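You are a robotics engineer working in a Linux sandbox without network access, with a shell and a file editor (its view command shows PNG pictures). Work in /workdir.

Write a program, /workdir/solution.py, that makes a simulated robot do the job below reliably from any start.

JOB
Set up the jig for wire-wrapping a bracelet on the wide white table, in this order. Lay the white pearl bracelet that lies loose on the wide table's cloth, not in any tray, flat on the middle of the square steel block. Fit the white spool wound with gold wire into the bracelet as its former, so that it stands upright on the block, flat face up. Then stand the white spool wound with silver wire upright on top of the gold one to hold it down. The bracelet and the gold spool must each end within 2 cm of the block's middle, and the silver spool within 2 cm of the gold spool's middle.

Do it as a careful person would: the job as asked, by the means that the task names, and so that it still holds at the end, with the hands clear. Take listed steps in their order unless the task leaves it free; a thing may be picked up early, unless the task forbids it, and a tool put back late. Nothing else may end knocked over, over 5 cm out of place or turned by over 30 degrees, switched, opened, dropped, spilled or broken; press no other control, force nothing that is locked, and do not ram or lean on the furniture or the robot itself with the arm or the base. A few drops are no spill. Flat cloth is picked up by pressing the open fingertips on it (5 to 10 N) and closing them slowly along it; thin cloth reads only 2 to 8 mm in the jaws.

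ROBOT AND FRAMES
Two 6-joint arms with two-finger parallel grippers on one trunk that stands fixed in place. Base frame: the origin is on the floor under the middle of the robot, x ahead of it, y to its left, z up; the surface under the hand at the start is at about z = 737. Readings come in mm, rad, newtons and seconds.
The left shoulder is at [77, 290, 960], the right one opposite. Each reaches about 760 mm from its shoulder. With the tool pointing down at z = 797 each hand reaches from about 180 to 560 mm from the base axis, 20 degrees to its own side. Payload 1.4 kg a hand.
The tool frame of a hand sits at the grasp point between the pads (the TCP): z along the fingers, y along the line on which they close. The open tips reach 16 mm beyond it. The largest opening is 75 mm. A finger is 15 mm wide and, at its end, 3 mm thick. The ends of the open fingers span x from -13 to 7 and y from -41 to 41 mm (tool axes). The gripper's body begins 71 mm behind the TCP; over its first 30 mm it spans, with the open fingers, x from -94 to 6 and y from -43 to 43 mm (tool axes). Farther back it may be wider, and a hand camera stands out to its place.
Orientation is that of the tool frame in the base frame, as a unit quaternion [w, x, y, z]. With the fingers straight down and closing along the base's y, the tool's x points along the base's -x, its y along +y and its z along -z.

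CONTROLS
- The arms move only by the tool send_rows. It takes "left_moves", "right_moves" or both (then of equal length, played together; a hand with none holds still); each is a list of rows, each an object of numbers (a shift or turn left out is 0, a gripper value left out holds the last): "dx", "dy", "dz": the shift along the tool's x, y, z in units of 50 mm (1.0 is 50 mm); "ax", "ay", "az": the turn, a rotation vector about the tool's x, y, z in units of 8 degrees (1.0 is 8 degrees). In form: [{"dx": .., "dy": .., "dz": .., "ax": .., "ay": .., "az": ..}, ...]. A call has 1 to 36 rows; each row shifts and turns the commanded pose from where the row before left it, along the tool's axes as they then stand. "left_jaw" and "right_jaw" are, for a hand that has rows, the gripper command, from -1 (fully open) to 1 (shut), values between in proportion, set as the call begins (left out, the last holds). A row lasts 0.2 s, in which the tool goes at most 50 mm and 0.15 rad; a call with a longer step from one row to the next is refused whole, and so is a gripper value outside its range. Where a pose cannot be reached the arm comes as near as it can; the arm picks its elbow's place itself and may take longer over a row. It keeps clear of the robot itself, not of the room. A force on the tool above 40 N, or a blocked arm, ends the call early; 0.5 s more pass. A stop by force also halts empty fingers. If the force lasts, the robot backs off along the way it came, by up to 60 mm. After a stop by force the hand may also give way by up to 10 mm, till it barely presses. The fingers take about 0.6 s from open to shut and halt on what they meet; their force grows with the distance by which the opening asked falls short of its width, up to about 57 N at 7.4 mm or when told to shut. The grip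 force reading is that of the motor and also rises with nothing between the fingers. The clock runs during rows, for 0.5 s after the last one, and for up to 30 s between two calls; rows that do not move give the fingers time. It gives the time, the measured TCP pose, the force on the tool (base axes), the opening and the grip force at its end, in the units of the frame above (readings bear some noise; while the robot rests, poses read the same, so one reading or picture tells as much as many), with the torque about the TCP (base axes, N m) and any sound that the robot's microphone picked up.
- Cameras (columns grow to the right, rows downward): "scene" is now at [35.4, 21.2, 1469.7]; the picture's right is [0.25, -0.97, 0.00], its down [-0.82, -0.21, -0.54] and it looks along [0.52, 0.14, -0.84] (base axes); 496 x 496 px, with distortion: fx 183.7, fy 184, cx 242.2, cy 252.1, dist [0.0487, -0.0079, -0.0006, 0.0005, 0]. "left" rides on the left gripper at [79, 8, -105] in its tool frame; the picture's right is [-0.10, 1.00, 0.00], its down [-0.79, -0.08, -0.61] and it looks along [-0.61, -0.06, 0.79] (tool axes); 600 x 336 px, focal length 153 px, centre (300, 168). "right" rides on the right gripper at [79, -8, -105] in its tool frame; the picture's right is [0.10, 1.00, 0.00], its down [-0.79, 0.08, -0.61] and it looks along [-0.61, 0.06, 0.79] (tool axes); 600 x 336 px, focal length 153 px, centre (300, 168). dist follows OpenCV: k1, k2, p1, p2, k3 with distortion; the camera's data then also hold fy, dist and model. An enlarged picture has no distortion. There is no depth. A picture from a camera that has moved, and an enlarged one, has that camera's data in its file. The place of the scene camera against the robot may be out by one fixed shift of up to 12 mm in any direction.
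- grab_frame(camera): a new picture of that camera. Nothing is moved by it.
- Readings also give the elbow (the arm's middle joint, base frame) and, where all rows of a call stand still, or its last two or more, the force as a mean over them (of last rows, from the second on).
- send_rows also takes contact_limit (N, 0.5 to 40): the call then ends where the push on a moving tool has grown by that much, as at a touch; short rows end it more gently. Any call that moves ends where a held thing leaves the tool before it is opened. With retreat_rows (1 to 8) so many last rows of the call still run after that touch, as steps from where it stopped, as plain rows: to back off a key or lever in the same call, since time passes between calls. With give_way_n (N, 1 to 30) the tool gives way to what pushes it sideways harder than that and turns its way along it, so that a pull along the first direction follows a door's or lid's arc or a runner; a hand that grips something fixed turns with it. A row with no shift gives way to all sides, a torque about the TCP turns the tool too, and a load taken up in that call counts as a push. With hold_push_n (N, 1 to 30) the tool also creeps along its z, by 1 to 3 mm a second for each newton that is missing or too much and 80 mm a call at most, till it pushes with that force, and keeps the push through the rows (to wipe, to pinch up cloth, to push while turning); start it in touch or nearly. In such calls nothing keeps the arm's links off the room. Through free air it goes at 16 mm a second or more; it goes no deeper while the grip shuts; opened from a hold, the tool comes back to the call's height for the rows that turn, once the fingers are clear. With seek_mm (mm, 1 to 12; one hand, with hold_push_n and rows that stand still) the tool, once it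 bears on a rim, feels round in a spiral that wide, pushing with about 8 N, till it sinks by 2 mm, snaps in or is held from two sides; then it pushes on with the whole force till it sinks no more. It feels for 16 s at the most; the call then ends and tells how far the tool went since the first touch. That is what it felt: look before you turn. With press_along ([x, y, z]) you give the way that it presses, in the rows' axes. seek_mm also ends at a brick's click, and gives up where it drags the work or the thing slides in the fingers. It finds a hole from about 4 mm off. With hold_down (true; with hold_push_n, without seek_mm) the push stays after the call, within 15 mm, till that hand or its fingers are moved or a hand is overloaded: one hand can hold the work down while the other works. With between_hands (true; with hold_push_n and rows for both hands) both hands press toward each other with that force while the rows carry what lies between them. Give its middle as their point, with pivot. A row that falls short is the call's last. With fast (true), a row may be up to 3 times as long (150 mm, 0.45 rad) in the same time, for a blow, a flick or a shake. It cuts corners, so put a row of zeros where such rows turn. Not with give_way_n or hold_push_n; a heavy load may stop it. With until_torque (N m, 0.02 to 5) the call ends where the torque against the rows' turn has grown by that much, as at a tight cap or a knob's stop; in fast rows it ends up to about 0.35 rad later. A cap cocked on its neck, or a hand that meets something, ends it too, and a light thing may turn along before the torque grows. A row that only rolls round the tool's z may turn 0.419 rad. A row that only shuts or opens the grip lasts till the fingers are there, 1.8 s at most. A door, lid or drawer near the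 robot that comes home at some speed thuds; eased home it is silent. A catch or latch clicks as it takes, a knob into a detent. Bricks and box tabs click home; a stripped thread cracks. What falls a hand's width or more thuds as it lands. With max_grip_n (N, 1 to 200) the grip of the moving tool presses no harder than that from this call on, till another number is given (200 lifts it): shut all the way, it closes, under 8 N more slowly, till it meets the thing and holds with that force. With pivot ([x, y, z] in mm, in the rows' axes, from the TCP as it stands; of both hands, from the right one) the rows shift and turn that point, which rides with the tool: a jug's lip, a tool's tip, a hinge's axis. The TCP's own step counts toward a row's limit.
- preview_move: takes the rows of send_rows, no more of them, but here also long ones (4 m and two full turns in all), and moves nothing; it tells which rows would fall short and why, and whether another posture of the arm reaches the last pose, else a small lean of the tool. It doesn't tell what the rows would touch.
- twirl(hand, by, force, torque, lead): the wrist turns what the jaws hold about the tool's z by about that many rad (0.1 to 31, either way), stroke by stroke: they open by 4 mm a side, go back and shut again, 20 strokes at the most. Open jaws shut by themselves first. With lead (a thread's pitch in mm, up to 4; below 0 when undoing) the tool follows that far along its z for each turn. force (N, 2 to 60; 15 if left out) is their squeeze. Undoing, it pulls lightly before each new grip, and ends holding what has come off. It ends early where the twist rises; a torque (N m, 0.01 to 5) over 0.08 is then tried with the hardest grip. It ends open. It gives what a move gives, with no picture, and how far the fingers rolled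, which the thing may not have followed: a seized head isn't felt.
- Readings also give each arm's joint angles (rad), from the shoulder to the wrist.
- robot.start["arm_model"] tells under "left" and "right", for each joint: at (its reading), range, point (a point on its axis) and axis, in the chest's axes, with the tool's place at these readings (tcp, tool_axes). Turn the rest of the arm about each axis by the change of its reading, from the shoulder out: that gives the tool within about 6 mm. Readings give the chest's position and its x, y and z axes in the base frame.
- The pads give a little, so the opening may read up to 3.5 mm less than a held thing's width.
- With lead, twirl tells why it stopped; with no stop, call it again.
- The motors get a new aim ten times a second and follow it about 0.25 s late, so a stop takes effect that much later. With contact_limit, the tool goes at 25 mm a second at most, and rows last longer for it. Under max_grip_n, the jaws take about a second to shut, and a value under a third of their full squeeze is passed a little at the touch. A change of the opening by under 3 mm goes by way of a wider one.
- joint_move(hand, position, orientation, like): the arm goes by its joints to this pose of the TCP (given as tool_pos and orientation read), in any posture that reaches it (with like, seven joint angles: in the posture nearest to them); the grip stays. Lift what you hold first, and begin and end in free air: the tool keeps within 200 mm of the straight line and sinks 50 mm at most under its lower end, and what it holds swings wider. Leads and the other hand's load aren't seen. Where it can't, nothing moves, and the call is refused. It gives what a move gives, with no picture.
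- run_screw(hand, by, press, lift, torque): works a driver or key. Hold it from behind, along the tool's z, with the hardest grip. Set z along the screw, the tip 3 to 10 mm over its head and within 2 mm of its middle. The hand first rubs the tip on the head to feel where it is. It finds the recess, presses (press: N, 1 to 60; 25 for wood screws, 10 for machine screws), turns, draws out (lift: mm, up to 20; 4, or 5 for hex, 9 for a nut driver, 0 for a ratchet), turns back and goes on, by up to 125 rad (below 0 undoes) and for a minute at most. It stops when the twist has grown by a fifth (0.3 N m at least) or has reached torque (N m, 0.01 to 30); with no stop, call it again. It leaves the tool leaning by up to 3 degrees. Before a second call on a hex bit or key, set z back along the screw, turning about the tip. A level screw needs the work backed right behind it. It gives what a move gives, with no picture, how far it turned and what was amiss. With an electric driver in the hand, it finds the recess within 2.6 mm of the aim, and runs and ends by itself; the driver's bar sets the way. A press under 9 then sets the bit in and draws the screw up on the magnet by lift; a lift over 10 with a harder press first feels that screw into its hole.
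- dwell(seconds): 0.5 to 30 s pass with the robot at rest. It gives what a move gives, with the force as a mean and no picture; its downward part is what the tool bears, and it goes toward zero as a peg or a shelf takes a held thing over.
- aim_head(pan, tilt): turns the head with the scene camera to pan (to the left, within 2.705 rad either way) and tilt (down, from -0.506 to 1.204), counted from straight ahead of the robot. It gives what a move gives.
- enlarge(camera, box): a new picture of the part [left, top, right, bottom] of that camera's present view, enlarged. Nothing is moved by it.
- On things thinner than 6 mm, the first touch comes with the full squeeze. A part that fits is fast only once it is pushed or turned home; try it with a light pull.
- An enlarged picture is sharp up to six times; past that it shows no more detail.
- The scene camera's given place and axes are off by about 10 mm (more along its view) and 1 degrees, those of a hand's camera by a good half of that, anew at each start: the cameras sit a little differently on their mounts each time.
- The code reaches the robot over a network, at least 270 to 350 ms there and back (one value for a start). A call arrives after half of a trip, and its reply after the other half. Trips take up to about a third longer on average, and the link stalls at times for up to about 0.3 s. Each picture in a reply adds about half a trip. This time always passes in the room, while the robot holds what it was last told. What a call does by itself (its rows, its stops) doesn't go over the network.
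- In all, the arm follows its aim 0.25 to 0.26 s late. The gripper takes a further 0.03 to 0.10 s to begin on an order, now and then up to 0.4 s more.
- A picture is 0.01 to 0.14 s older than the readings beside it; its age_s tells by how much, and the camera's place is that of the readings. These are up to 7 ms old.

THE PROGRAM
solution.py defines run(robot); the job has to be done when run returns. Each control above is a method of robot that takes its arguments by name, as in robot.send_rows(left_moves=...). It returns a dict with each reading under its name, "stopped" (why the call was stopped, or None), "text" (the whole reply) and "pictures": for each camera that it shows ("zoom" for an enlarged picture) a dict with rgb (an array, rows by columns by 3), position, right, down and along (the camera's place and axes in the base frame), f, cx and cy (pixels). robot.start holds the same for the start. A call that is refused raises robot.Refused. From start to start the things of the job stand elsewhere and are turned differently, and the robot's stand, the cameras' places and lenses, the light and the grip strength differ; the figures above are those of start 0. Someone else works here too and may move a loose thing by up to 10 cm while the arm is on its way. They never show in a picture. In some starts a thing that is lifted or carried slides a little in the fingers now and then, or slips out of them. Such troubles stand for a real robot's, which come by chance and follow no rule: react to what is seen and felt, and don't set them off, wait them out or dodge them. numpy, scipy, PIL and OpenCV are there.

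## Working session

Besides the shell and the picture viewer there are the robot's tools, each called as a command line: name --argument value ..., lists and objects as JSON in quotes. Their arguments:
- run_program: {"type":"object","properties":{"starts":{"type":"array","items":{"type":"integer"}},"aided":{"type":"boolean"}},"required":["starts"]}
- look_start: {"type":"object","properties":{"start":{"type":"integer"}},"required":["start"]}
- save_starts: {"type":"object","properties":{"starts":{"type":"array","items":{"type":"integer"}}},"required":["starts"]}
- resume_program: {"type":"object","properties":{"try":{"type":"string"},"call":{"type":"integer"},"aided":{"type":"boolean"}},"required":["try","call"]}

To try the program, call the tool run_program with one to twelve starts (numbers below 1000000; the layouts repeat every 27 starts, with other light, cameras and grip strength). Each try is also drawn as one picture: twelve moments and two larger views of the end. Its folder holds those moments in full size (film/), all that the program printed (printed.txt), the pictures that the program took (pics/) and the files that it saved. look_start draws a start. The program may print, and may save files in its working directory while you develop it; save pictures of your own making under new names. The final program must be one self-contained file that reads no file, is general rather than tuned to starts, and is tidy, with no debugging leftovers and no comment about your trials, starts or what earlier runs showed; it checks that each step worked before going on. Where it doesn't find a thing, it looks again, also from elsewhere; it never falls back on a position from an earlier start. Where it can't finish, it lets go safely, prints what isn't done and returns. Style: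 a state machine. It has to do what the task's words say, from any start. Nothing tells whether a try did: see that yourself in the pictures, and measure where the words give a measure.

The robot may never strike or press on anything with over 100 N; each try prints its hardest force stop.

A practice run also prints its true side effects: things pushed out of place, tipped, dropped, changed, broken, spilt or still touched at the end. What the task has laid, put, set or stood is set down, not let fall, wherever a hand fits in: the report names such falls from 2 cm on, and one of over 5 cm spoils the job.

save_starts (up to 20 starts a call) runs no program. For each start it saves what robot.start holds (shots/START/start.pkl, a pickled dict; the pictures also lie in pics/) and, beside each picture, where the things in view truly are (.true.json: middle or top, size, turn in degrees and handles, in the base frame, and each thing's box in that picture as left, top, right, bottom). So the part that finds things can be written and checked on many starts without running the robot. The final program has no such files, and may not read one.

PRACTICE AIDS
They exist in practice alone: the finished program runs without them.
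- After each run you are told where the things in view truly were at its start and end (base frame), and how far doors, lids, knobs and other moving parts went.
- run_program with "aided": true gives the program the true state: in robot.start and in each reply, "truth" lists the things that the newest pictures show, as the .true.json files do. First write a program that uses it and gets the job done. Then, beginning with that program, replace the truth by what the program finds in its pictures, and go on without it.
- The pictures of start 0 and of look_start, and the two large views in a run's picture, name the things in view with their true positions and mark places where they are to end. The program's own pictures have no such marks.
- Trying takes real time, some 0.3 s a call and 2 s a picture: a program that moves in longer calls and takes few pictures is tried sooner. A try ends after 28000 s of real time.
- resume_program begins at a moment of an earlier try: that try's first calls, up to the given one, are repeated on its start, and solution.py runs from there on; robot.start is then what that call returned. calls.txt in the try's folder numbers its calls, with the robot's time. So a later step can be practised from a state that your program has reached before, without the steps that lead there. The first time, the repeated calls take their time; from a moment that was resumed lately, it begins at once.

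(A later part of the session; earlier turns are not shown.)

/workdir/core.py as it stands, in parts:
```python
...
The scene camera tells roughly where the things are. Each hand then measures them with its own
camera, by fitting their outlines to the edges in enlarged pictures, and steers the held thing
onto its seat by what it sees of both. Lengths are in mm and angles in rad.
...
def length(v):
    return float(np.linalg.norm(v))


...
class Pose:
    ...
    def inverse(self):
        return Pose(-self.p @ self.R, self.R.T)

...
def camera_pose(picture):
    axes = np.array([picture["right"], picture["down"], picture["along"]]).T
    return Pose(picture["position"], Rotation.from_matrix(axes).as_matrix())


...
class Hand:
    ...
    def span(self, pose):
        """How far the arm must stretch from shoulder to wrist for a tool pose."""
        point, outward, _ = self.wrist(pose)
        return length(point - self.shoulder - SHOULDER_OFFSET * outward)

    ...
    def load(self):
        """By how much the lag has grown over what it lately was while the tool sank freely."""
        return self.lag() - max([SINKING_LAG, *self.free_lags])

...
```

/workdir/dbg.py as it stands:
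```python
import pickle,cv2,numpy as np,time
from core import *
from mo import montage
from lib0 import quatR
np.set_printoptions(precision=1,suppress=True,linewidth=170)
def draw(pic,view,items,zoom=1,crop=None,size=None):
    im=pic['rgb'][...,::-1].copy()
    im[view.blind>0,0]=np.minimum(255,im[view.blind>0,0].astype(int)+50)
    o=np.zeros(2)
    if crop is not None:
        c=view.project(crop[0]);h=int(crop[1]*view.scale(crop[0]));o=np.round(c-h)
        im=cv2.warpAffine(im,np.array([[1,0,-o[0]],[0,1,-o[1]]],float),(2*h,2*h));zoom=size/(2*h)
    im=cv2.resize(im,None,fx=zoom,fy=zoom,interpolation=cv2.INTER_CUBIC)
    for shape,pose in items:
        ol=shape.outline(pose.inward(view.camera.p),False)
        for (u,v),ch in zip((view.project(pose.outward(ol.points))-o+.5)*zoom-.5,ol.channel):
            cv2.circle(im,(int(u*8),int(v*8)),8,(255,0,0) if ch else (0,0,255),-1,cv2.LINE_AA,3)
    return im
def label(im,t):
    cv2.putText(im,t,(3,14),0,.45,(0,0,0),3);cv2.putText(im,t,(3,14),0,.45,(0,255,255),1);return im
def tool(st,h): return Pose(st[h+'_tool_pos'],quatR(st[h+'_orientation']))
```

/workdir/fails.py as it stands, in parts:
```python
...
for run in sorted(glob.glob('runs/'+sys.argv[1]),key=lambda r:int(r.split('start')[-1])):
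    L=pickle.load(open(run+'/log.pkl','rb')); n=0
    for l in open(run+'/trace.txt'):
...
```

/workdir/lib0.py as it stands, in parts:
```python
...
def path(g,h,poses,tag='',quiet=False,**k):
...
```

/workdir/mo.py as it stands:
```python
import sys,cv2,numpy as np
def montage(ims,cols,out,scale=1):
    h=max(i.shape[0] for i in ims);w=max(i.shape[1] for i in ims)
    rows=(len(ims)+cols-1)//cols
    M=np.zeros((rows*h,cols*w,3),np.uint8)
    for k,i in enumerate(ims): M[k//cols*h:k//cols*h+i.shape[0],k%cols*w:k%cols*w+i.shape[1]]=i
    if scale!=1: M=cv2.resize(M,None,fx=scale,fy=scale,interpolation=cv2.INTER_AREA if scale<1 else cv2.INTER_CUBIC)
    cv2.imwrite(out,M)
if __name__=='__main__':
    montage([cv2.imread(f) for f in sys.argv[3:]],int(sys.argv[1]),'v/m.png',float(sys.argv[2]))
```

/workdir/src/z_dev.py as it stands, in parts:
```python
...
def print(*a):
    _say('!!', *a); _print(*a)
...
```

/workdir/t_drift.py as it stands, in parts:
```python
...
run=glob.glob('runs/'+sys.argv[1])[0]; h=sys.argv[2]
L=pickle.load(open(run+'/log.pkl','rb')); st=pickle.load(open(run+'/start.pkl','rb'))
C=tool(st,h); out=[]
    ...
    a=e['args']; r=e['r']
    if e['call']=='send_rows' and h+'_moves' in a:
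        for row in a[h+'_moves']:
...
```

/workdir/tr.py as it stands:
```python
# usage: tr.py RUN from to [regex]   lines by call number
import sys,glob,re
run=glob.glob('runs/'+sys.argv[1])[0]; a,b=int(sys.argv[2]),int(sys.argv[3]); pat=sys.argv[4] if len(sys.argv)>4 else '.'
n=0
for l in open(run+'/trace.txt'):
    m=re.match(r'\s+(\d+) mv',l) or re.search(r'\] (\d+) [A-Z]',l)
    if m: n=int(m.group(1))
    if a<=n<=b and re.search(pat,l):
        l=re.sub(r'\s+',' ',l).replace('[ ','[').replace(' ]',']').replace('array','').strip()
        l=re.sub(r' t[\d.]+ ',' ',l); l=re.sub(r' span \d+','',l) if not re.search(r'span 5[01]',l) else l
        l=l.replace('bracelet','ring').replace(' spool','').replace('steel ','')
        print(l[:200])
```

View /workdir/v/m1.png

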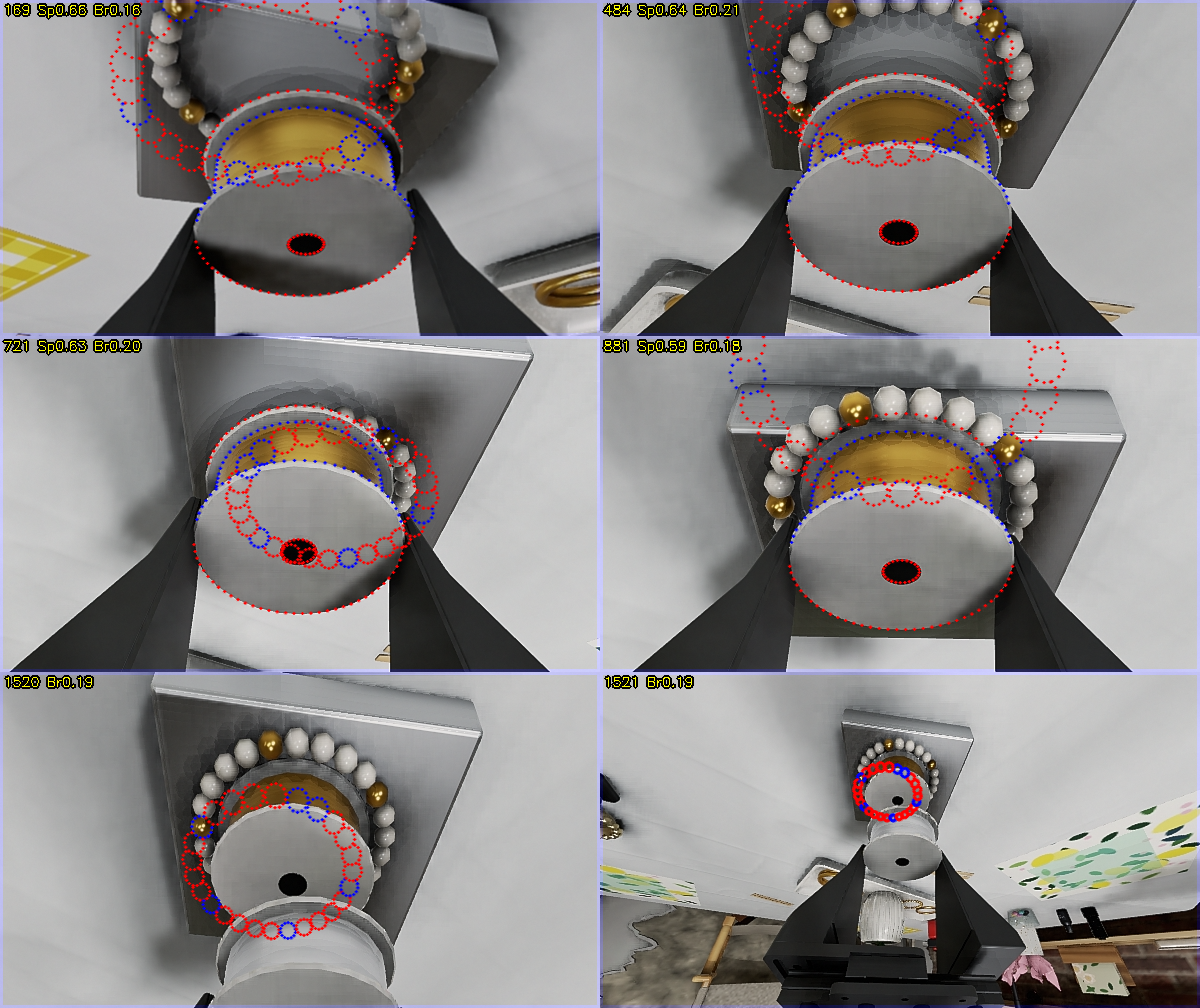

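View /workdir/v/m.png

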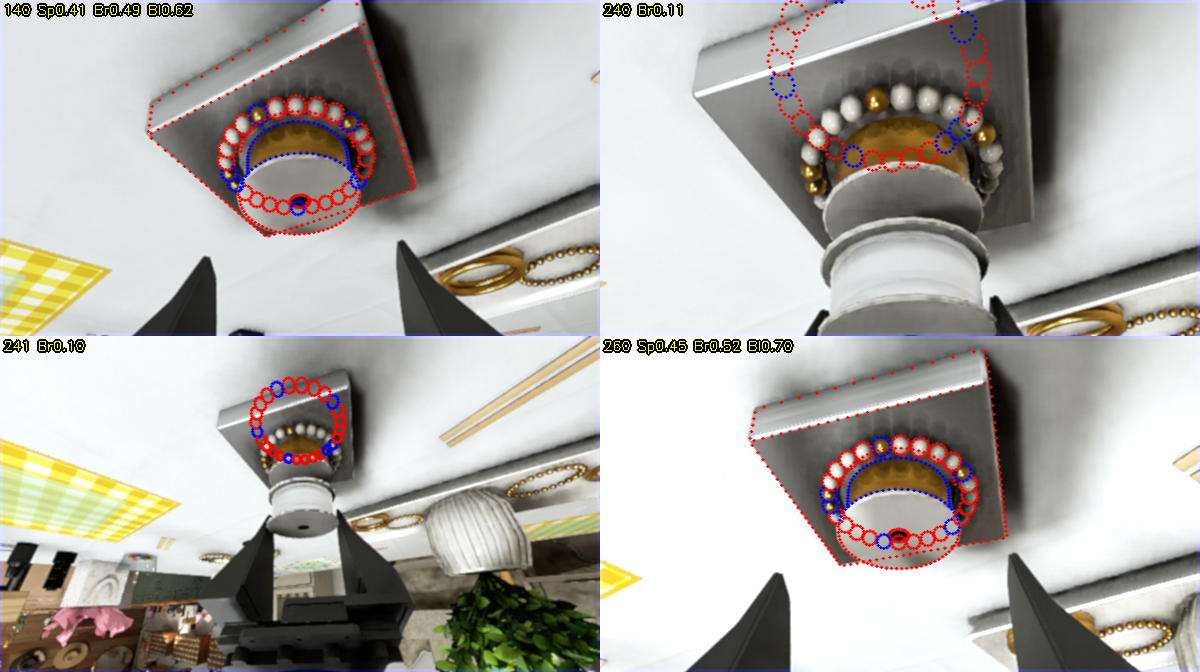

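```bash
cd /workdir && cat > t_osc.py <<'EOF'
import pickle,sys,glob,os,collections
from dbg import *
D=collections.defaultdict(list)
for run in sorted(sum((glob.glob('runs/'+a) for a in sys.argv[1:]),[])):
    L=pickle.load(open(run+'/log.pkl','rb')); st=pickle.load(open(run+'/start.pkl' if os.path.exists(run+'/start.pkl') else 'shots/'+run.split('start')[-1]+'/start.pkl','rb'))
    class R: start=st
    H={h:Hand(R,h) for h in('left','right')}; bad=[]
    for a,b in zip(L,L[1:]):
        if a['call']=='send_rows' and b['call']=='enlarge' and b['args']['camera']+'_moves' in a['args']:
            h=b['args']['camera']; P=tool(a['r'],h); Q=camera_pose(dict(b['r']['pictures']['zoom']))@H[h].told_mount.inverse()
            s=H[h].span(P); d=length(P.p-Q.p); D[int(np.digitize(s,[400,450,480,490,500,504,507,510]))].append(d)
            if d>4: bad.append(f"{a['n']}{h[0]}:{s:.0f}/{d:.0f}")
    print(run[5:],' '.join(bad[:22]))
for k in sorted(D): v=np.array(D[k]); print(([0,400,450,480,490,500,504,507,510])[k],len(v),np.percentile(v,[50,90,99,100]))
EOF
python3 t_osc.py '015*' '021*' '022*'; python3 tr.py 022_start13 195 222 | cut -c1-150
```

```text
015_start0 
015_start3 
015_start5 
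015_start6 
021_start3 327l:509/6
021_start5 
022_start10 429r:506/4 481r:506/6 541r:507/13 573r:510/5 585r:513/12 588r:512/7 616r:498/4 716r:506/8 905r:496/4 1002r:506/5 1034r:512/18 1127r:495/5 1235r:506/8 1361r:504/7 1411r:510/7 1416r:509/4
022_start11 
022_start12 
022_start13 
022_start14 
022_start15 
022_start16 
022_start9 
0 238 [0.6 1.1 1.9 2.5]
400 154 [0.6 1.1 1.9 2.6]
450 335 [0.6 1.3 2.7 3.9]
480 58 [0.7 1.6 3.7 3.8]
490 197 [0.6 1.6 4.1 5.2]
500 100 [0.7 1.2 2.6 3.8]
504 95 [0.6 2.5 7.6 7.9]
507 173 [ 0.7  2.   6.5 12.8]
510 135 [ 0.7  1.8 10.3 18.2]
195 mv l p [309.4 69.8 810.4] d [0.1 0.4 9.1] lag [-2.4 3.6 -7.2] F [-2.2, 0.9, -2.4] w 54.1 20.3
held [8.1 0.3 28.3] lean [1.3 0.5] 196 Sp0.57/0.9
== carry silver
197 mv l p [456.7 49.9 811.8] d [147. -20.1 1.7] lag [-0.9 0.4 -0.8] F [-6.8, 3.1, 0.3] w 54.1 20.5
198 mv l p [465.9 48. 814.2] d [9.2 -1.9 2.4] lag [0.1 -0.3 -0.4] F [-4.7, 2.1, 0.2] w 54.1 20.4
199 mv l p [463.1 50. 819.2] d [-2.8 2. 5.] lag [-2.7 1.7 -9.8] F [-1.9, 1.3, -2.4] w 54.1 19.9
200 mv l p [462.3 50.6 826.1] d [-0.8 0.6 6.9] lag [-3.5 2.3 -13.1] F [-1.0, -0.7, -2.6] w 54.1 19.5
201 mv l p [549.3 34.6 839.9] d [87. -16. 13.8] lag [2.8 -3. 7.3] F [4.4, -2.8, 1.7] w 53.5 16.6 span 508
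held [18.4 1.1 22.] lean [1.3 1.2] 202 Sp0.21/0.9 Sp0.18/0.8 Sp0.26/0.8 Sp0.25/0.8 Sp0.25/0.8
search ring [549.3 38.5 761.1] lean [-0.2 2.1] 203 Br0.54/0.6 Br0.10/0.5 Br0.00/0.0 Br0.17/0.2 mount [-5.4 -2.3 11.4]
== align silver
held [18.5 1.1 21.9] lean [2.1 2.] 204 Sp0.41/0.9
track ring [549.1 38.6 761.4] lean [-0. 2.] 204 Sp0.41/0.9 Br0.53/0.5
OFF out -11.4 lat 3.4 h 22.2 lean -3.1 0.8 lag 2 1 4 ring 554.6
205 mv l p [555.6 37.3 824.8] d [7.7 1.6 -12.1] lag [-1.7 1.1 -7.5] F [4.1, -2.1, -0.8] w 53.5 17.1 span 505
held [18.1 1.1 22.4] lean [0.6 1.2] 206 Sp0.42/0.9
track ring [550. 37.9 761.4] lean [-0.3 2.1] 206 Sp0.42/0.9 Br0.56/0.5
OFF out -4.9 lat -1.7 h 9.3 lean -1.5 0.3 lag -2 -1 -8 ring 555.6
207 mv l p [559.4 34.1 826.7] d [3.8 -3.6 2.5] lag [-1. 1.5 -6.6] F [1.7, -1.6, -0.8] w 53.5 16.5 span 505
held [18.2 1.3 22.2] lean [1. -0.4] 208 Sp0.42/0.9
track ring [549.5 36.6 761.4] lean [-0.5 1.8] 208 Sp0.42/0.9 Br0.53/0.6
OFF out 0.6 lat -2.0 h 11.4 lean -0.6 1.2 lag -2 -1 -7 ring 555.8
209 mv l p [558.1 33. 823.5] d [-1.4 -1.3 -2.8] lag [1.2 1. -0.1] F [3.0, -1.2, 0.3] w 53.5 17.0 span 505
210 mv l p [557.9 32.9 823.] d [-0.2 -0.1 -0.5] lag [1.6 0.9 1.6] F [5.3, -2.9, 1.2] w 53.5 17.2 span 505
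211 mv l p [557.4 33.4 823.1] d [-0.5 0.5 0.1] lag [1.3 1.5 2.9] F [2.2, -1.6, -0.6] w 53.5 16.7 span 505
212 mv l p [557.3 32.9 822.9] d [-0.1 -0.5 -0.2] lag [0.9 1.6 3.7] F [3.8, -0.7, 0.5] w 53.5 16.7 span 505
213 mv l p [557.8 32.9 822.6] d [0.5 0. -0.3] lag [0.9 1.6 4.4] F [-9.6, 5.3, -0.7] w 53.5 16.9 span 505
== lower silver
held [17.8 0.4 22.9] lean [-0.1 1.6] 214 Sp0.42/0.9
track ring [548.9 35.4 760.8] lean [-0.4 1.8] 214 Sp0.42/0.9 Br0.54/0.6
OFF out 0.4 lat -0.9 h 7.6 lean -1.5 -0.9 lag 0 -2 4 ring 555.9
215 mv l p [558. 33.3 822.5] d [-0.1 0.3 0.3] lag [1.7 1.7 6.8] F [2.1, -1.0, 3.5] w 53.5 16.9 span 505
216 mv l p [559. 32.2 821.1] d [1. -1.1 -1.4] lag [3.3 0.3 7.8] F [-3.9, 2.0, 2.4] w 53.5 16.8 span 505
217 mv l p [559.6 32.6 820.9] d [0.6 0.4 -0.2] lag [4.5 0.4 10.1] F [-2.6, 1.3, 2.6] w 53.5 16.7 span 505
218 mv l p [559.5 32.4 820.7] d [-0.1 -0.2 -0.2] lag [5. -0.1 12.3] F [2.5, -0.6, 3.5] w 53.5 16.8 span 505
== release silver
219 mv l p [560.3 33. 821.] d [0.8 0.6 0.3] lag [0.8 0.6 0.3] F [-5.6, 2.9, 1.8] w 53.5 17.0 span 507
220 mv l p [561. 32.8 822.] d [0.7 -0.2 1.] lag [1.5 0.4 1.3] F [-4.8, 0.9, -0.2] w 74.8 0.0 span 507
221 mv l p [549.5 38.4 864.3] d [-11.5 5.6 42.3] lag [0.6 0.3 -12.7] F [4.0, -1.7, -0.6] w 74.8 0.0 span 510
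== inspect silver
REL silve [2.3 -12.4 -1.4] 0.5 brace [4.2 8.4 0.7] 1.2 ok 222 Sp0.49 Br0.47 Bl0.77
```

```bash
cd /workdir; ls; wc -l src/*; cat src/a_head.py src/b_shapes.py
```

```text
F.sh
bak
build.sh
core.py
dbg.py
ed1.py
ed2.py
ed3.py
fails.py
fing.py
fing2.py
ins.py
ins2.py
kin0.py
kin1.py
kin2.py
kin3.py
kin4.py
kin5.py
kin6.py
lags.py
lib0.py
mo.py
mont.py
pics
plot.py
pr_lib.py
pr_play.py
pr_press.py
pr_tw.py
probe1.py
probe2.py
res.py
runs
shots
show.py
slips.py
sm.py
solution.py
src
start0
t1.py
t2.py
t3.py
t4.py
t5.py
t6.py
t_dims.py
t_drift.py
t_hand.py
t_held.py
t_mount.py
t_osc.py
t_scene.py
t_stop.py
t_tilt.py
t_yaw2.py
tab.py
tr.py
v
view1.py
view2.py
yaws.py
   85 src/a_head.py
  206 src/b_shapes.py
  239 src/c_vision.py
  213 src/d_hand.py
  193 src/e_plan.py
  520 src/f_job.py
   91 src/z_dev.py
 1547 total
"""Sets up the wire-wrapping jig: bracelet on the block, gold spool in it, silver spool on top.

The scene camera tells roughly where the things are. Each hand then measures them with its own
camera, by fitting their outlines to the edges in enlarged pictures, and steers the held thing
onto its seat by what it sees of both. Lengths are in mm and angles in rad.
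"""
from collections import deque, namedtuple
from contextlib import suppress
from copy import copy

import cv2
import numpy as np
from scipy.spatial.transform import Rotation

UP = np.array([0.0, 0.0, 1.0])
TABLE_Z = 745.0


# ---------------------------------------------------------------- geometry

def turn(vector):
    """The rotation matrix of a rotation vector."""
    return Rotation.from_rotvec(vector).as_matrix()


def turn_vector(matrix):
    return Rotation.from_matrix(matrix).as_rotvec()


def unit(v):
    return v / np.maximum(np.linalg.norm(v, axis=-1, keepdims=True), 1e-9)


def flat(v):
    return v * np.array([1.0, 1.0, 0.0])


def length(v):
    return float(np.linalg.norm(v))


def tipping(a, b):
    """The shortest rotation vector that takes direction a to direction b."""
    axis = np.cross(a, b)
    return unit(axis) * np.arctan2(length(axis), a @ b)


def angle(a, b):
    return length(tipping(a, b))


class Pose:
    """A place p and an orientation R."""

    def __init__(self, p, R=None):
        self.p = np.array(p, float)
        self.R = np.eye(3) if R is None else R

    def __matmul__(self, other):
        return Pose(self.outward(other.p), self.R @ other.R)

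    def inverse(self):
        return Pose(-self.p @ self.R, self.R.T)

    def outward(self, points):
        return points @ self.R.T + self.p

    def inward(self, points):
        return (points - self.p) @ self.R

    def shifted(self, by):
        return Pose(self.p + by, self.R)

    def with_axis(self, axis):
        return self.turned(tipping(self.axis, axis), self.p)

    def turned(self, vector, about):
        R = turn(vector)
        return Pose(about + R @ (self.p - about), R @ self.R)

    @property
    def axis(self):
        return self.R[:, 2]


# ---------------------------------------------------------------- shapes
# A shape's origin is the middle of its underside. Its outline is a set of edge samples: a point,
# a tangent that keeps the inside on the viewer's left, the picture channel in which the edge
# shows, and whether that channel rises (+1) or falls (-1) outward (0: either way).
# least_quality is what a fit needs in order to count, from afar and from close by.

LIGHT, GOLD = 0, 1
Outline = namedtuple("Outline", "points tangents channel sign")


def samples(points, tangents, channel, sign):
    count = len(points)
    return Outline(points, tangents, np.full(count, channel), np.full(count, sign))


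def joined(parts):
    return Outline(*(np.concatenate(column) for column in zip(*parts)))


def chosen(outline, keep):
    return Outline(*(column[keep] for column in outline))


def circle(radius, z, count, start=0.0, span=2 * np.pi):
    """Points and tangents of a level arc."""
    angles = start + span * (np.arange(count) + 0.5) / count
    cos, sin = np.cos(angles), np.sin(angles)
    return np.c_[radius * cos, radius * sin, np.full(count, z)], np.c_[-sin, cos, 0 * cos]


def line(a, b, count):
    a, b = np.array(a, float), np.array(b, float)
    share = (np.arange(count)[:, None] + 0.5) / count
    return a + share * (b - a), np.tile(unit(b - a), (count, 1))


def behind_cylinder(points, eye, radius, low, high):
    """Which points an upright cylinder round the z axis hides from the eye."""
    ray = unit(eye - points)
    rise = np.where(np.abs(ray[:, 2]) < 1e-6, 1e-6, ray[:, 2])
    ends = np.sort([(low - points[:, 2]) / rise, (high - points[:, 2]) / rise], axis=0)
    first = np.maximum(ends[0], 0.0)
    nearest = -np.sum(flat(points) * ray, axis=1) / (np.sum(flat(ray) ** 2, axis=1) + 1e-9)
    inside = points + ray * np.clip(nearest, first, np.maximum(first, ends[1]))[:, None]
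    return (ends[1] > first) & (np.linalg.norm(flat(inside), axis=1) < radius)


class Round:
    """A shape that is round as seen from above."""

    def spans(self, points, margin):
        return np.linalg.norm(flat(points), axis=1) < self.radius + margin


class Bracelet(Round):
    """A ring of 26 beads, every fifth one golden."""

    height, radius, string, bead = 8.0, 37.0, 33.2, 3.7
    face = height / 2
    turns = np.radians(np.arange(0, 360, 5))
    least_quality, swell = (0.19, 0.33), 0.3
    beads = circle(string, face, 26)[0]
    golden = np.arange(26) % 5 == 0

    def hides(self, points, eye, margin=0.0):
        ray = unit(eye - points)
        to_bead = self.beads[None] - points[:, None]
        ahead = np.einsum("pbk,pk->pb", to_bead, ray)
        aside = np.sum(to_bead ** 2, axis=2) - ahead ** 2
        return np.any((ahead > 0) & (aside < (self.bead + margin) ** 2), axis=1)

    def outline(self, eye, coarse):
        rim, along = circle(self.bead, 0.0, 14)
        parts = []
        for middle, golden in zip(self.beads, self.golden):
            if golden or not coarse:
                toward = unit(eye - middle)
                right = unit(np.cross(UP, toward))
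                axes = np.array([right, np.cross(toward, right), toward])
                parts.append(samples(middle + rim @ axes, along @ axes, GOLD if golden else LIGHT, -1))
        outline = joined(parts)
        lifted = outline.points + 0.5 * unit(eye - outline.points)
        return chosen(outline, ~self.hides(lifted, eye))

    def score(self, plan, yaw):
        beads = self.beads @ turn(UP * yaw).T
        plain = np.vstack([beads[~self.golden], circle(20, 0, 6)[0], circle(46, 0, 10)[0]])
        return plan.mean("gold", beads[self.golden]) - 1.5 * plan.mean("gold", plain)


class Spool(Round):
    """Two white flanges with wire between them and a dark hole down the middle."""

    height, radius, flange, wire, hole = 26.0, 27.9, 2.2, 24.5, 4.6
    face = height
    turns = [0.0]
    least_quality, swell = (0.2, 0.33), 0.01

    def __init__(self, golden):
        self.golden = golden

    def hides(self, points, eye, margin=0.0):
        return (behind_cylinder(points, eye, self.wire + margin, 0.0, self.height)
                | behind_cylinder(points, eye, self.radius + margin, -margin, self.flange)
                | behind_cylinder(points, eye, self.radius + margin,
                                  self.height - self.flange, self.height + margin))

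    def near_arc(self, eye, radius, z, count):
        half = np.arccos(min(radius / max(length(flat(eye)), 1e-6), 0.9))
        return circle(radius, z, count, np.arctan2(eye[1], eye[0]) - half, 2 * half)

    def outline(self, eye, coarse):
        under_top = self.height - self.flange
        away = np.arctan2(-eye[1], -eye[0])
        wire_edge = (GOLD, -1) if self.golden else (LIGHT, 0)
        foot = self.near_arc(eye, self.wire, self.flange, 30)
        left, right = flat(self.near_arc(eye, self.wire, 0.0, 200)[0][[0, -1]])
        below_top = self.near_arc(eye, self.radius, under_top, 30)
        parts = [samples(*circle(self.hole, self.height, 24), LIGHT, 1),
                 samples(*circle(self.radius, self.height, 36, away - 1.7, 3.4), LIGHT, 0),
                 samples(*below_top, *((GOLD, 1) if self.golden else (LIGHT, -1))),
                 samples(*foot, *wire_edge),
                 samples(*line(left + UP * under_top, left + UP * self.flange, 12), *wire_edge),
                 samples(*line(right + UP * self.flange, right + UP * under_top, 12), *wire_edge)]
        if not coarse:
            parts.append(samples(*self.near_arc(eye, self.radius, 0.0, 30), LIGHT, -1))
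        outline = joined(parts)
        lifted = outline.points + 0.3 * unit(eye - outline.points)
        return chosen(outline, ~self.hides(lifted, eye, -0.1))

    def band(self, eye):
        """Points on the part of the wire that faces the eye and is not hidden."""
        points = np.vstack([self.near_arc(eye, self.wire, z, 12)[0][2:-2] for z in (5, 8, 11, 14)])
        return points[~self.hides(points + 4 * unit(eye - points), eye)]

    def score(self, plan, yaw):
        face = np.vstack([circle(11, 0, 12)[0], circle(19, 0, 16)[0]])
        depth = plan.mean("light", face) - plan.mean("light", circle(2, 0, 4)[0])
        return (0.5 * np.minimum(depth, 1.2) + 0.6 * plan.edges(*circle(self.radius, 0, 48))
                - plan.mean("colour", face) - plan.mean("rough", face))


class Block:
    """The square steel block."""

    height, radius, half = 20.0, 71.0, 49.6
    face = height
    turns = np.radians(np.arange(0, 90, 5))
    least_quality, swell = (0.38, 0.42), 0.01
    corners = half * np.array([[1, -1, 0], [1, 1, 0], [-1, 1, 0], [-1, -1, 0]], float)

    def spans(self, points, margin):
        return np.abs(flat(points)).max(axis=1) < self.half + margin

    def sides(self):
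        return zip(self.corners, np.roll(self.corners, -1, axis=0))

    def outline(self, eye, coarse):
        top = UP * (self.height - 0.4)
        facing = [eye @ unit(a + b) > self.half + 5 for a, b in self.sides()]
        parts = []
        for i, (a, b) in enumerate(self.sides()):
            parts.append(samples(*line(a + top, b + top, 24), LIGHT, 0))
            if facing[i] and not coarse:
                parts.append(samples(*line(a, b, 12), LIGHT, 0))
            if facing[i] != facing[i - 1]:
                parts.append(samples(*line(a, a + top, 5), LIGHT, 0))
        return joined(parts)

    def score(self, plan, yaw):
        R = turn(UP * yaw)
        sides = [plan.edges(*line(R @ a, R @ b, 16)) for a, b in self.sides()]
        face = np.vstack([circle(42, 0, 12)[0], circle(56, 0, 12)[0]])
        return (np.mean(sides, axis=0) + np.min(sides, axis=0)) / 2 - plan.mean("colour", face)


class Fingers:
    """The two fingers at some opening, in the tool frame."""

    swell = 0.01
    # One finger as seen from the hand's camera; y is counted from its gripping face.
    contour = np.array([[-80, 4, -60], [-3.8, 0, 16.5], [7, 0, 16], [7.6, 2, 15.2],
                        [10, 6.2, -14.2], [10.9, 24.9, -60], [5, 40, -75]])

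    def __init__(self, opening):
        one = self.contour + [0, opening / 2, 0]
        self.both = [one, (one * [1, -1, 1])[::-1]]

    def outline(self, eye, coarse):
        parts = []
        for contour in self.both:
            for a, b in zip(contour, contour[1:]):
                points, tangents = line(a, b, int(length(b - a) / 2) + 4)
                parts.append(chosen(samples(points, -tangents, LIGHT, 1), points[:, 2] > -12))
        return joined(parts)

    def bulk(self):
        """Points on the fingers, the gripper's body and its camera, and the room that each needs."""
        edges = [line(a, b, 8)[0] for contour in self.both for a, b in zip(contour, contour[1:])]
        body = [line([x, -55, -71], [x, 55, -71], 8)[0] for x in (-94, -44, 6)]
        camera = [line([79 + x, -20, z - 105], [79 + x, 20, z - 105], 3)[0]
                  for x, z in ((16, 0), (0, 16), (12, -16))]
        points = np.vstack(edges + body + camera)
        return points, np.clip(0.25 * (8 - points[:, 2]), -2.0, 8.0)
```

```bash
cd /workdir; cat src/c_vision.py
```

```text
# ---------------------------------------------------------------- vision

Fit = namedtuple("Fit", "pose quality seen")


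def blurred(image, sigma):
    return cv2.GaussianBlur(image, (0, 0), sigma)


def sampled(image, pixels):
    """The image's values at pixel places given as rows by columns by 2."""
    return cv2.remap(image, pixels.astype(np.float32), None, cv2.INTER_LINEAR,
                     borderMode=cv2.BORDER_REPLICATE)


def camera_pose(picture):
    axes = np.array([picture["right"], picture["down"], picture["along"]]).T
    return Pose(picture["position"], Rotation.from_matrix(axes).as_matrix())


def box_round(picture, camera, point, radius):
    """The part of a camera's plain picture that shows a ball of this radius round a point."""
    size = np.array(picture["rgb"].shape[1::-1], float)
    local = camera.inward(point)
    depth = max(local[2], 40.0)
    middle = np.array([picture["cx"], picture["cy"]]) + picture["f"] * local[:2] / depth
    half = size / 2 * np.clip(2 * picture["f"] * radius / depth / size[1], 1 / 6, 0.9)
    middle = np.clip(middle, half, size - half)
    return [int(round(v)) for v in np.r_[middle - half, middle + half]]


class View:
    """One picture without distortion, with its camera and the channels used for fitting."""

    def __init__(self, picture):
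        self.camera = camera_pose(picture)
        self.f = picture["f"]
        self.middle = np.array([picture["cx"], picture["cy"]])
        rgb = blurred(picture["rgb"].astype(np.float32), 0.8)
        grey = rgb.mean(axis=2)
        tint = np.ptp(rgb, axis=2) / (grey + 1)
        white = (tint <= np.quantile(tint, 0.6)) & (grey >= np.quantile(grey, 0.3))
        if white.any():
            cast = np.median(rgb[white], axis=0) + 1
            rgb *= cast.mean() / cast
        red, blue = rgb[..., 0], rgb[..., 2]
        self.light = np.log(grey + 15)
        self.gold = np.clip((red - blue) / (red + blue + 25) / 0.4, 0, 1)
        self.colour = np.clip(np.ptp(rgb, axis=2) / (grey + 25) / 0.5 - 0.2, 0, 1)
        self.blind = np.ones(grey.shape, np.uint8)
        self.blind[3:-3, 3:-3] = 0

    def project(self, points):
        local = self.camera.inward(points)
        return self.middle + self.f * local[..., :2] / np.maximum(local[..., 2:], 1.0)

    def scale(self, point):
        """Pixels to the mm at a point."""
        return self.f / max(self.camera.inward(point)[2], 30.0)

    def blank(self, polygon, margin):
        """Leaves out the part of the picture that a polygon in space covers."""
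        corners = [np.round(self.project(polygon)).astype(np.int32)]
        cv2.fillPoly(self.blind, corners, 1)
        cv2.polylines(self.blind, corners, True, 1, int(2 * margin * self.scale(polygon[2])) + 1)

    def blank_thing(self, shape, pose):
        rims = pose.outward(np.vstack([circle(shape.radius, z, 24)[0] for z in (0, shape.height)]))
        hull = cv2.convexHull(self.project(rims).astype(np.float32), returnPoints=False)
        self.blank(rims[hull.ravel()], 0.8)

    def shows(self, pixels):
        rows, columns = self.blind.shape
        x, y = np.clip(np.round(pixels), 0, [columns - 1, rows - 1]).astype(int).T
        return self.blind[y, x] == 0

    def wire_matches(self, spool, pose):
        """Whether the wire of a spool at this pose is in sight and of that spool's colour."""
        pixels = self.project(pose.outward(spool.band(pose.inward(self.camera.p))))
        pixels = pixels[self.shows(pixels)]
        return len(pixels) > 3 and (np.median(sampled(self.gold, pixels[None])) > 0.35) == spool.golden

    def edges_near(self, pixels, normals, outline, reach, grain):
        """How far along each normal the best edge lies (pixels), and how clear it is (0 to 1)."""
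        step = grain / 2
        offsets = step * np.arange(-np.ceil(reach / step) - 2, np.ceil(reach / step) + 3)
        across = pixels[:, None] + offsets[None, :, None] * normals[:, None]
        aside = grain * normals[:, None, ::-1] * [1, -1]
        light, gold = (sum(sampled(image, across + k * aside) for k in (-1, 0, 1)) / 3
                       for image in (self.light, self.gold))
        profile = np.where(outline.channel[:, None] == GOLD, 0.4 * gold, light)
        slope = profile[:, 2:] - profile[:, :-2]
        sign = outline.sign[:, None]
        slope = np.where(sign == 0, np.abs(slope), sign * slope)
        before, here, after = slope[:, :-2], slope[:, 1:-1], slope[:, 2:]
        offsets = offsets[2:-2]
        clear = np.where((here >= before) & (here > after) & (here > 0),
                         here / (np.abs(here) + 0.03), 0.0)
        best = np.argmax(clear * np.exp(-0.7 * (offsets / reach) ** 2), axis=1)
        at = np.arange(len(best)), best
        bend = np.minimum(before[at] - 2 * here[at] + after[at], -1e-6)
        return offsets[best] + step * np.clip((before[at] - after[at]) / (2 * bend), -1, 1), clear[at]


class Plan:
    """A picture redrawn as seen from straight above a level plane."""

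    cell = 1.5

    def __init__(self, view, middle, extent):
        x, y = (np.arange(-half, half, self.cell) for half in np.broadcast_to(extent, 2))
        self.places = middle + np.stack([*np.meshgrid(x, y), np.zeros((len(y), len(x)))], axis=-1)
        pixels = view.project(self.places)
        self.shown = view.shows(pixels.reshape(-1, 2)).reshape(pixels.shape[:2])
        soften = max(0.3, 0.3 * self.cell * view.scale(middle))
        light, gold, colour = (sampled(blurred(image, soften), pixels)
                               for image in (view.light, view.gold, view.colour))
        dy, dx = np.gradient(light)
        steep = dx * dx + dy * dy
        weight = self.shown / (steep + 0.02 ** 2)
        maps = {"light": light, "gold": blurred(gold * self.shown, 0.7), "colour": colour,
                "rough": steep / (steep + 0.1 ** 2) * self.shown,
                "straight": 1.5 * blurred((dx * dx - dy * dy) * weight, 1.2),
                "slanted": 1.5 * blurred(2 * dx * dy * weight, 1.2)}
        self.border = int(75 / self.cell)
        self.maps = {name: np.pad(image.astype(np.float32), self.border, mode="edge")
                     for name, image in maps.items()}

    def mean(self, name, offsets, weights=None):
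        """For each place, the mean of a map over the points at these offsets from it."""
        rows, columns = self.shown.shape
        total = np.zeros((rows, columns), np.float32)
        cells = np.round(offsets[:, :2] / self.cell).astype(int) + self.border
        for i, (x, y) in enumerate(cells):
            part = self.maps[name][y:y + rows, x:x + columns]
            total += part if weights is None else np.float32(weights[i]) * part
        return total / len(cells)

    def edges(self, offsets, tangents):
        """For each place, how well the edges at these offsets follow the tangents."""
        x, y = tangents[:, 0], tangents[:, 1]
        return self.mean("straight", offsets, y * y - x * x) - self.mean("slanted", offsets, 2 * x * y)


def candidates(view, shape, around, extent, axis, depths, count=4):
    """The likeliest poses of a shape with this axis within extent of a place, best first."""
    frame = Pose(around + UP * shape.height / 2 - axis * shape.height / 2, turn(tipping(UP, axis)))
    view = copy(view)
    view.camera = frame.inverse() @ view.camera
    found = []
    for depth in depths if unit(view.camera.p - UP * shape.face)[2] > 0.1 else ():
        middle = view.camera.p + depth * (UP * shape.face - view.camera.p)
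        plan = Plan(view, middle, np.add(extent, shape.radius))
        scores = np.array([shape.score(plan, yaw) for yaw in shape.turns])
        best = scores.max(axis=0)
        peaks = best >= cv2.dilate(best, np.ones((15, 15)))
        peaks &= np.all(np.abs(plan.places - middle)[..., :2] <= extent, axis=-1) & (best > 0.05)
        for y, x in sorted(np.argwhere(peaks), key=lambda at: -best[tuple(at)])[:count]:
            yaw = shape.turns[scores[:, y, x].argmax()]
            found.append((best[y, x], Pose(plan.places[y, x] - UP * shape.face, turn(UP * yaw))))
    return [frame @ pose for _, pose in sorted(found, key=lambda pair: -pair[0])[:count]]


def fit(view, shape, guess, spread=20.0, lean=0.05, covers=(), reaches=(6, 4, 2.5, 1.5, 1, 0.8, 0.8)):
    """Moves a guessed pose till the shape's outline lies on the picture's edges.

    spread and lean tell how far the place and the axis may be off; covers are other things, as
    (shape, pose), that may hide parts of it. The quality is the share of the outline in sight that
    has found a clear edge, and seen is the share that is in sight.
    """
    pose, eye, swell = guess, view.camera.p, np.zeros(2)
    firmness = 1 / np.r_[np.broadcast_to(spread, 3), np.broadcast_to(lean, 3), shape.swell, shape.swell]
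    if np.ndim(lean) == 0:
        firmness[5] = 1.0
    for reach in reaches:
        scale = view.scale(pose.p)
        grain = max(1.0, 0.3 * scale)
        outline = shape.outline(pose.inward(eye), reach > 2)
        points = pose.outward(outline.points)
        keep = view.shows(view.project(points))
        for other, place in covers:
            keep &= ~other.hides(place.inward(points), place.inward(eye), 0.7)
        if keep.sum() < 12:
            return Fit(guess, 0.0, 0.0)
        outline, points = chosen(outline, keep), points[keep]
        pixels = view.project(points)
        along = unit(view.project(points + 0.1 * outline.tangents @ pose.R.T) - pixels)
        normals = along[:, ::-1] * [-1, 1]
        local = view.camera.inward(points)
        swelling = np.eye(2)[outline.channel] * view.f / local[:, 2:]
        pixels += normals * (swelling @ swell)[:, None]
        reach = max(reach * scale, 1.5)
        gaps, clear = view.edges_near(pixels, normals, outline, reach, grain)

        slant = -np.sum(normals * local[:, :2], axis=1) / local[:, 2]
        pull = (np.c_[normals, slant] * view.f / local[:, 2:]) @ view.camera.R.T
        effect = np.c_[pull, np.cross(points - pose.p, pull), swelling]
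        strayed = np.r_[pose.p - guess.p, turn_vector(pose.R @ guess.R.T), swell]
        noise, left = reach / 3, gaps
        for loosened in (3, 2, 1, 1):
            weights = clear ** 2 / (1 + (left / (loosened * noise)) ** 2) ** 2
            weights *= 60 / len(gaps) / noise ** 2
            step = np.linalg.solve(effect.T @ (weights[:, None] * effect) + np.diag(firmness ** 2),
                                   effect.T @ (weights * gaps) - firmness ** 2 * strayed)
            left = gaps - effect @ step
        pose, swell = Pose(pose.p + step[:3], turn(step[3:6]) @ pose.R), swell + step[6:]
    quality = np.mean(clear * np.exp(-(left / max(0.4 * scale, 0.7)) ** 2))
    return Fit(pose, float(quality), float(keep.mean()))


def is_clear(view, shape, found):
    least = np.interp(view.scale(found.pose.p), (1.3, 2.0), shape.least_quality)
    if found.quality < least or found.seen < 0.3:
        return False
    return not isinstance(shape, Spool) or view.wire_matches(shape, found.pose)


def best_of(fits):
    return max(filter(None, fits), key=lambda found: found.quality, default=None)


def find(view, shape, around, extent, axes, depths=(1.0,), spread=15.0, lean=0.05, covers=()):
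    """The best clear fit of a shape within extent of a place, about one of these axes, or None."""
    fits = [fit(view, shape, guess, spread, lean, covers)
            for axis in axes for guess in candidates(view, shape, around, extent, axis, depths)]
    return best_of(found for found in fits if is_clear(view, shape, found))


def refit(view, shape, guess, spread, lean, covers=()):
    """The clear fit of a shape that is about where it is guessed to be, or None."""
    found = fit(view, shape, guess, spread, lean, covers)
    return found if is_clear(view, shape, found) else None


def leaning(by, count):
    """Axes that lean by an angle, all round the upright."""
    return [turn(by * along) @ UP for along in circle(1.0, 0.0, count)[1]]
```

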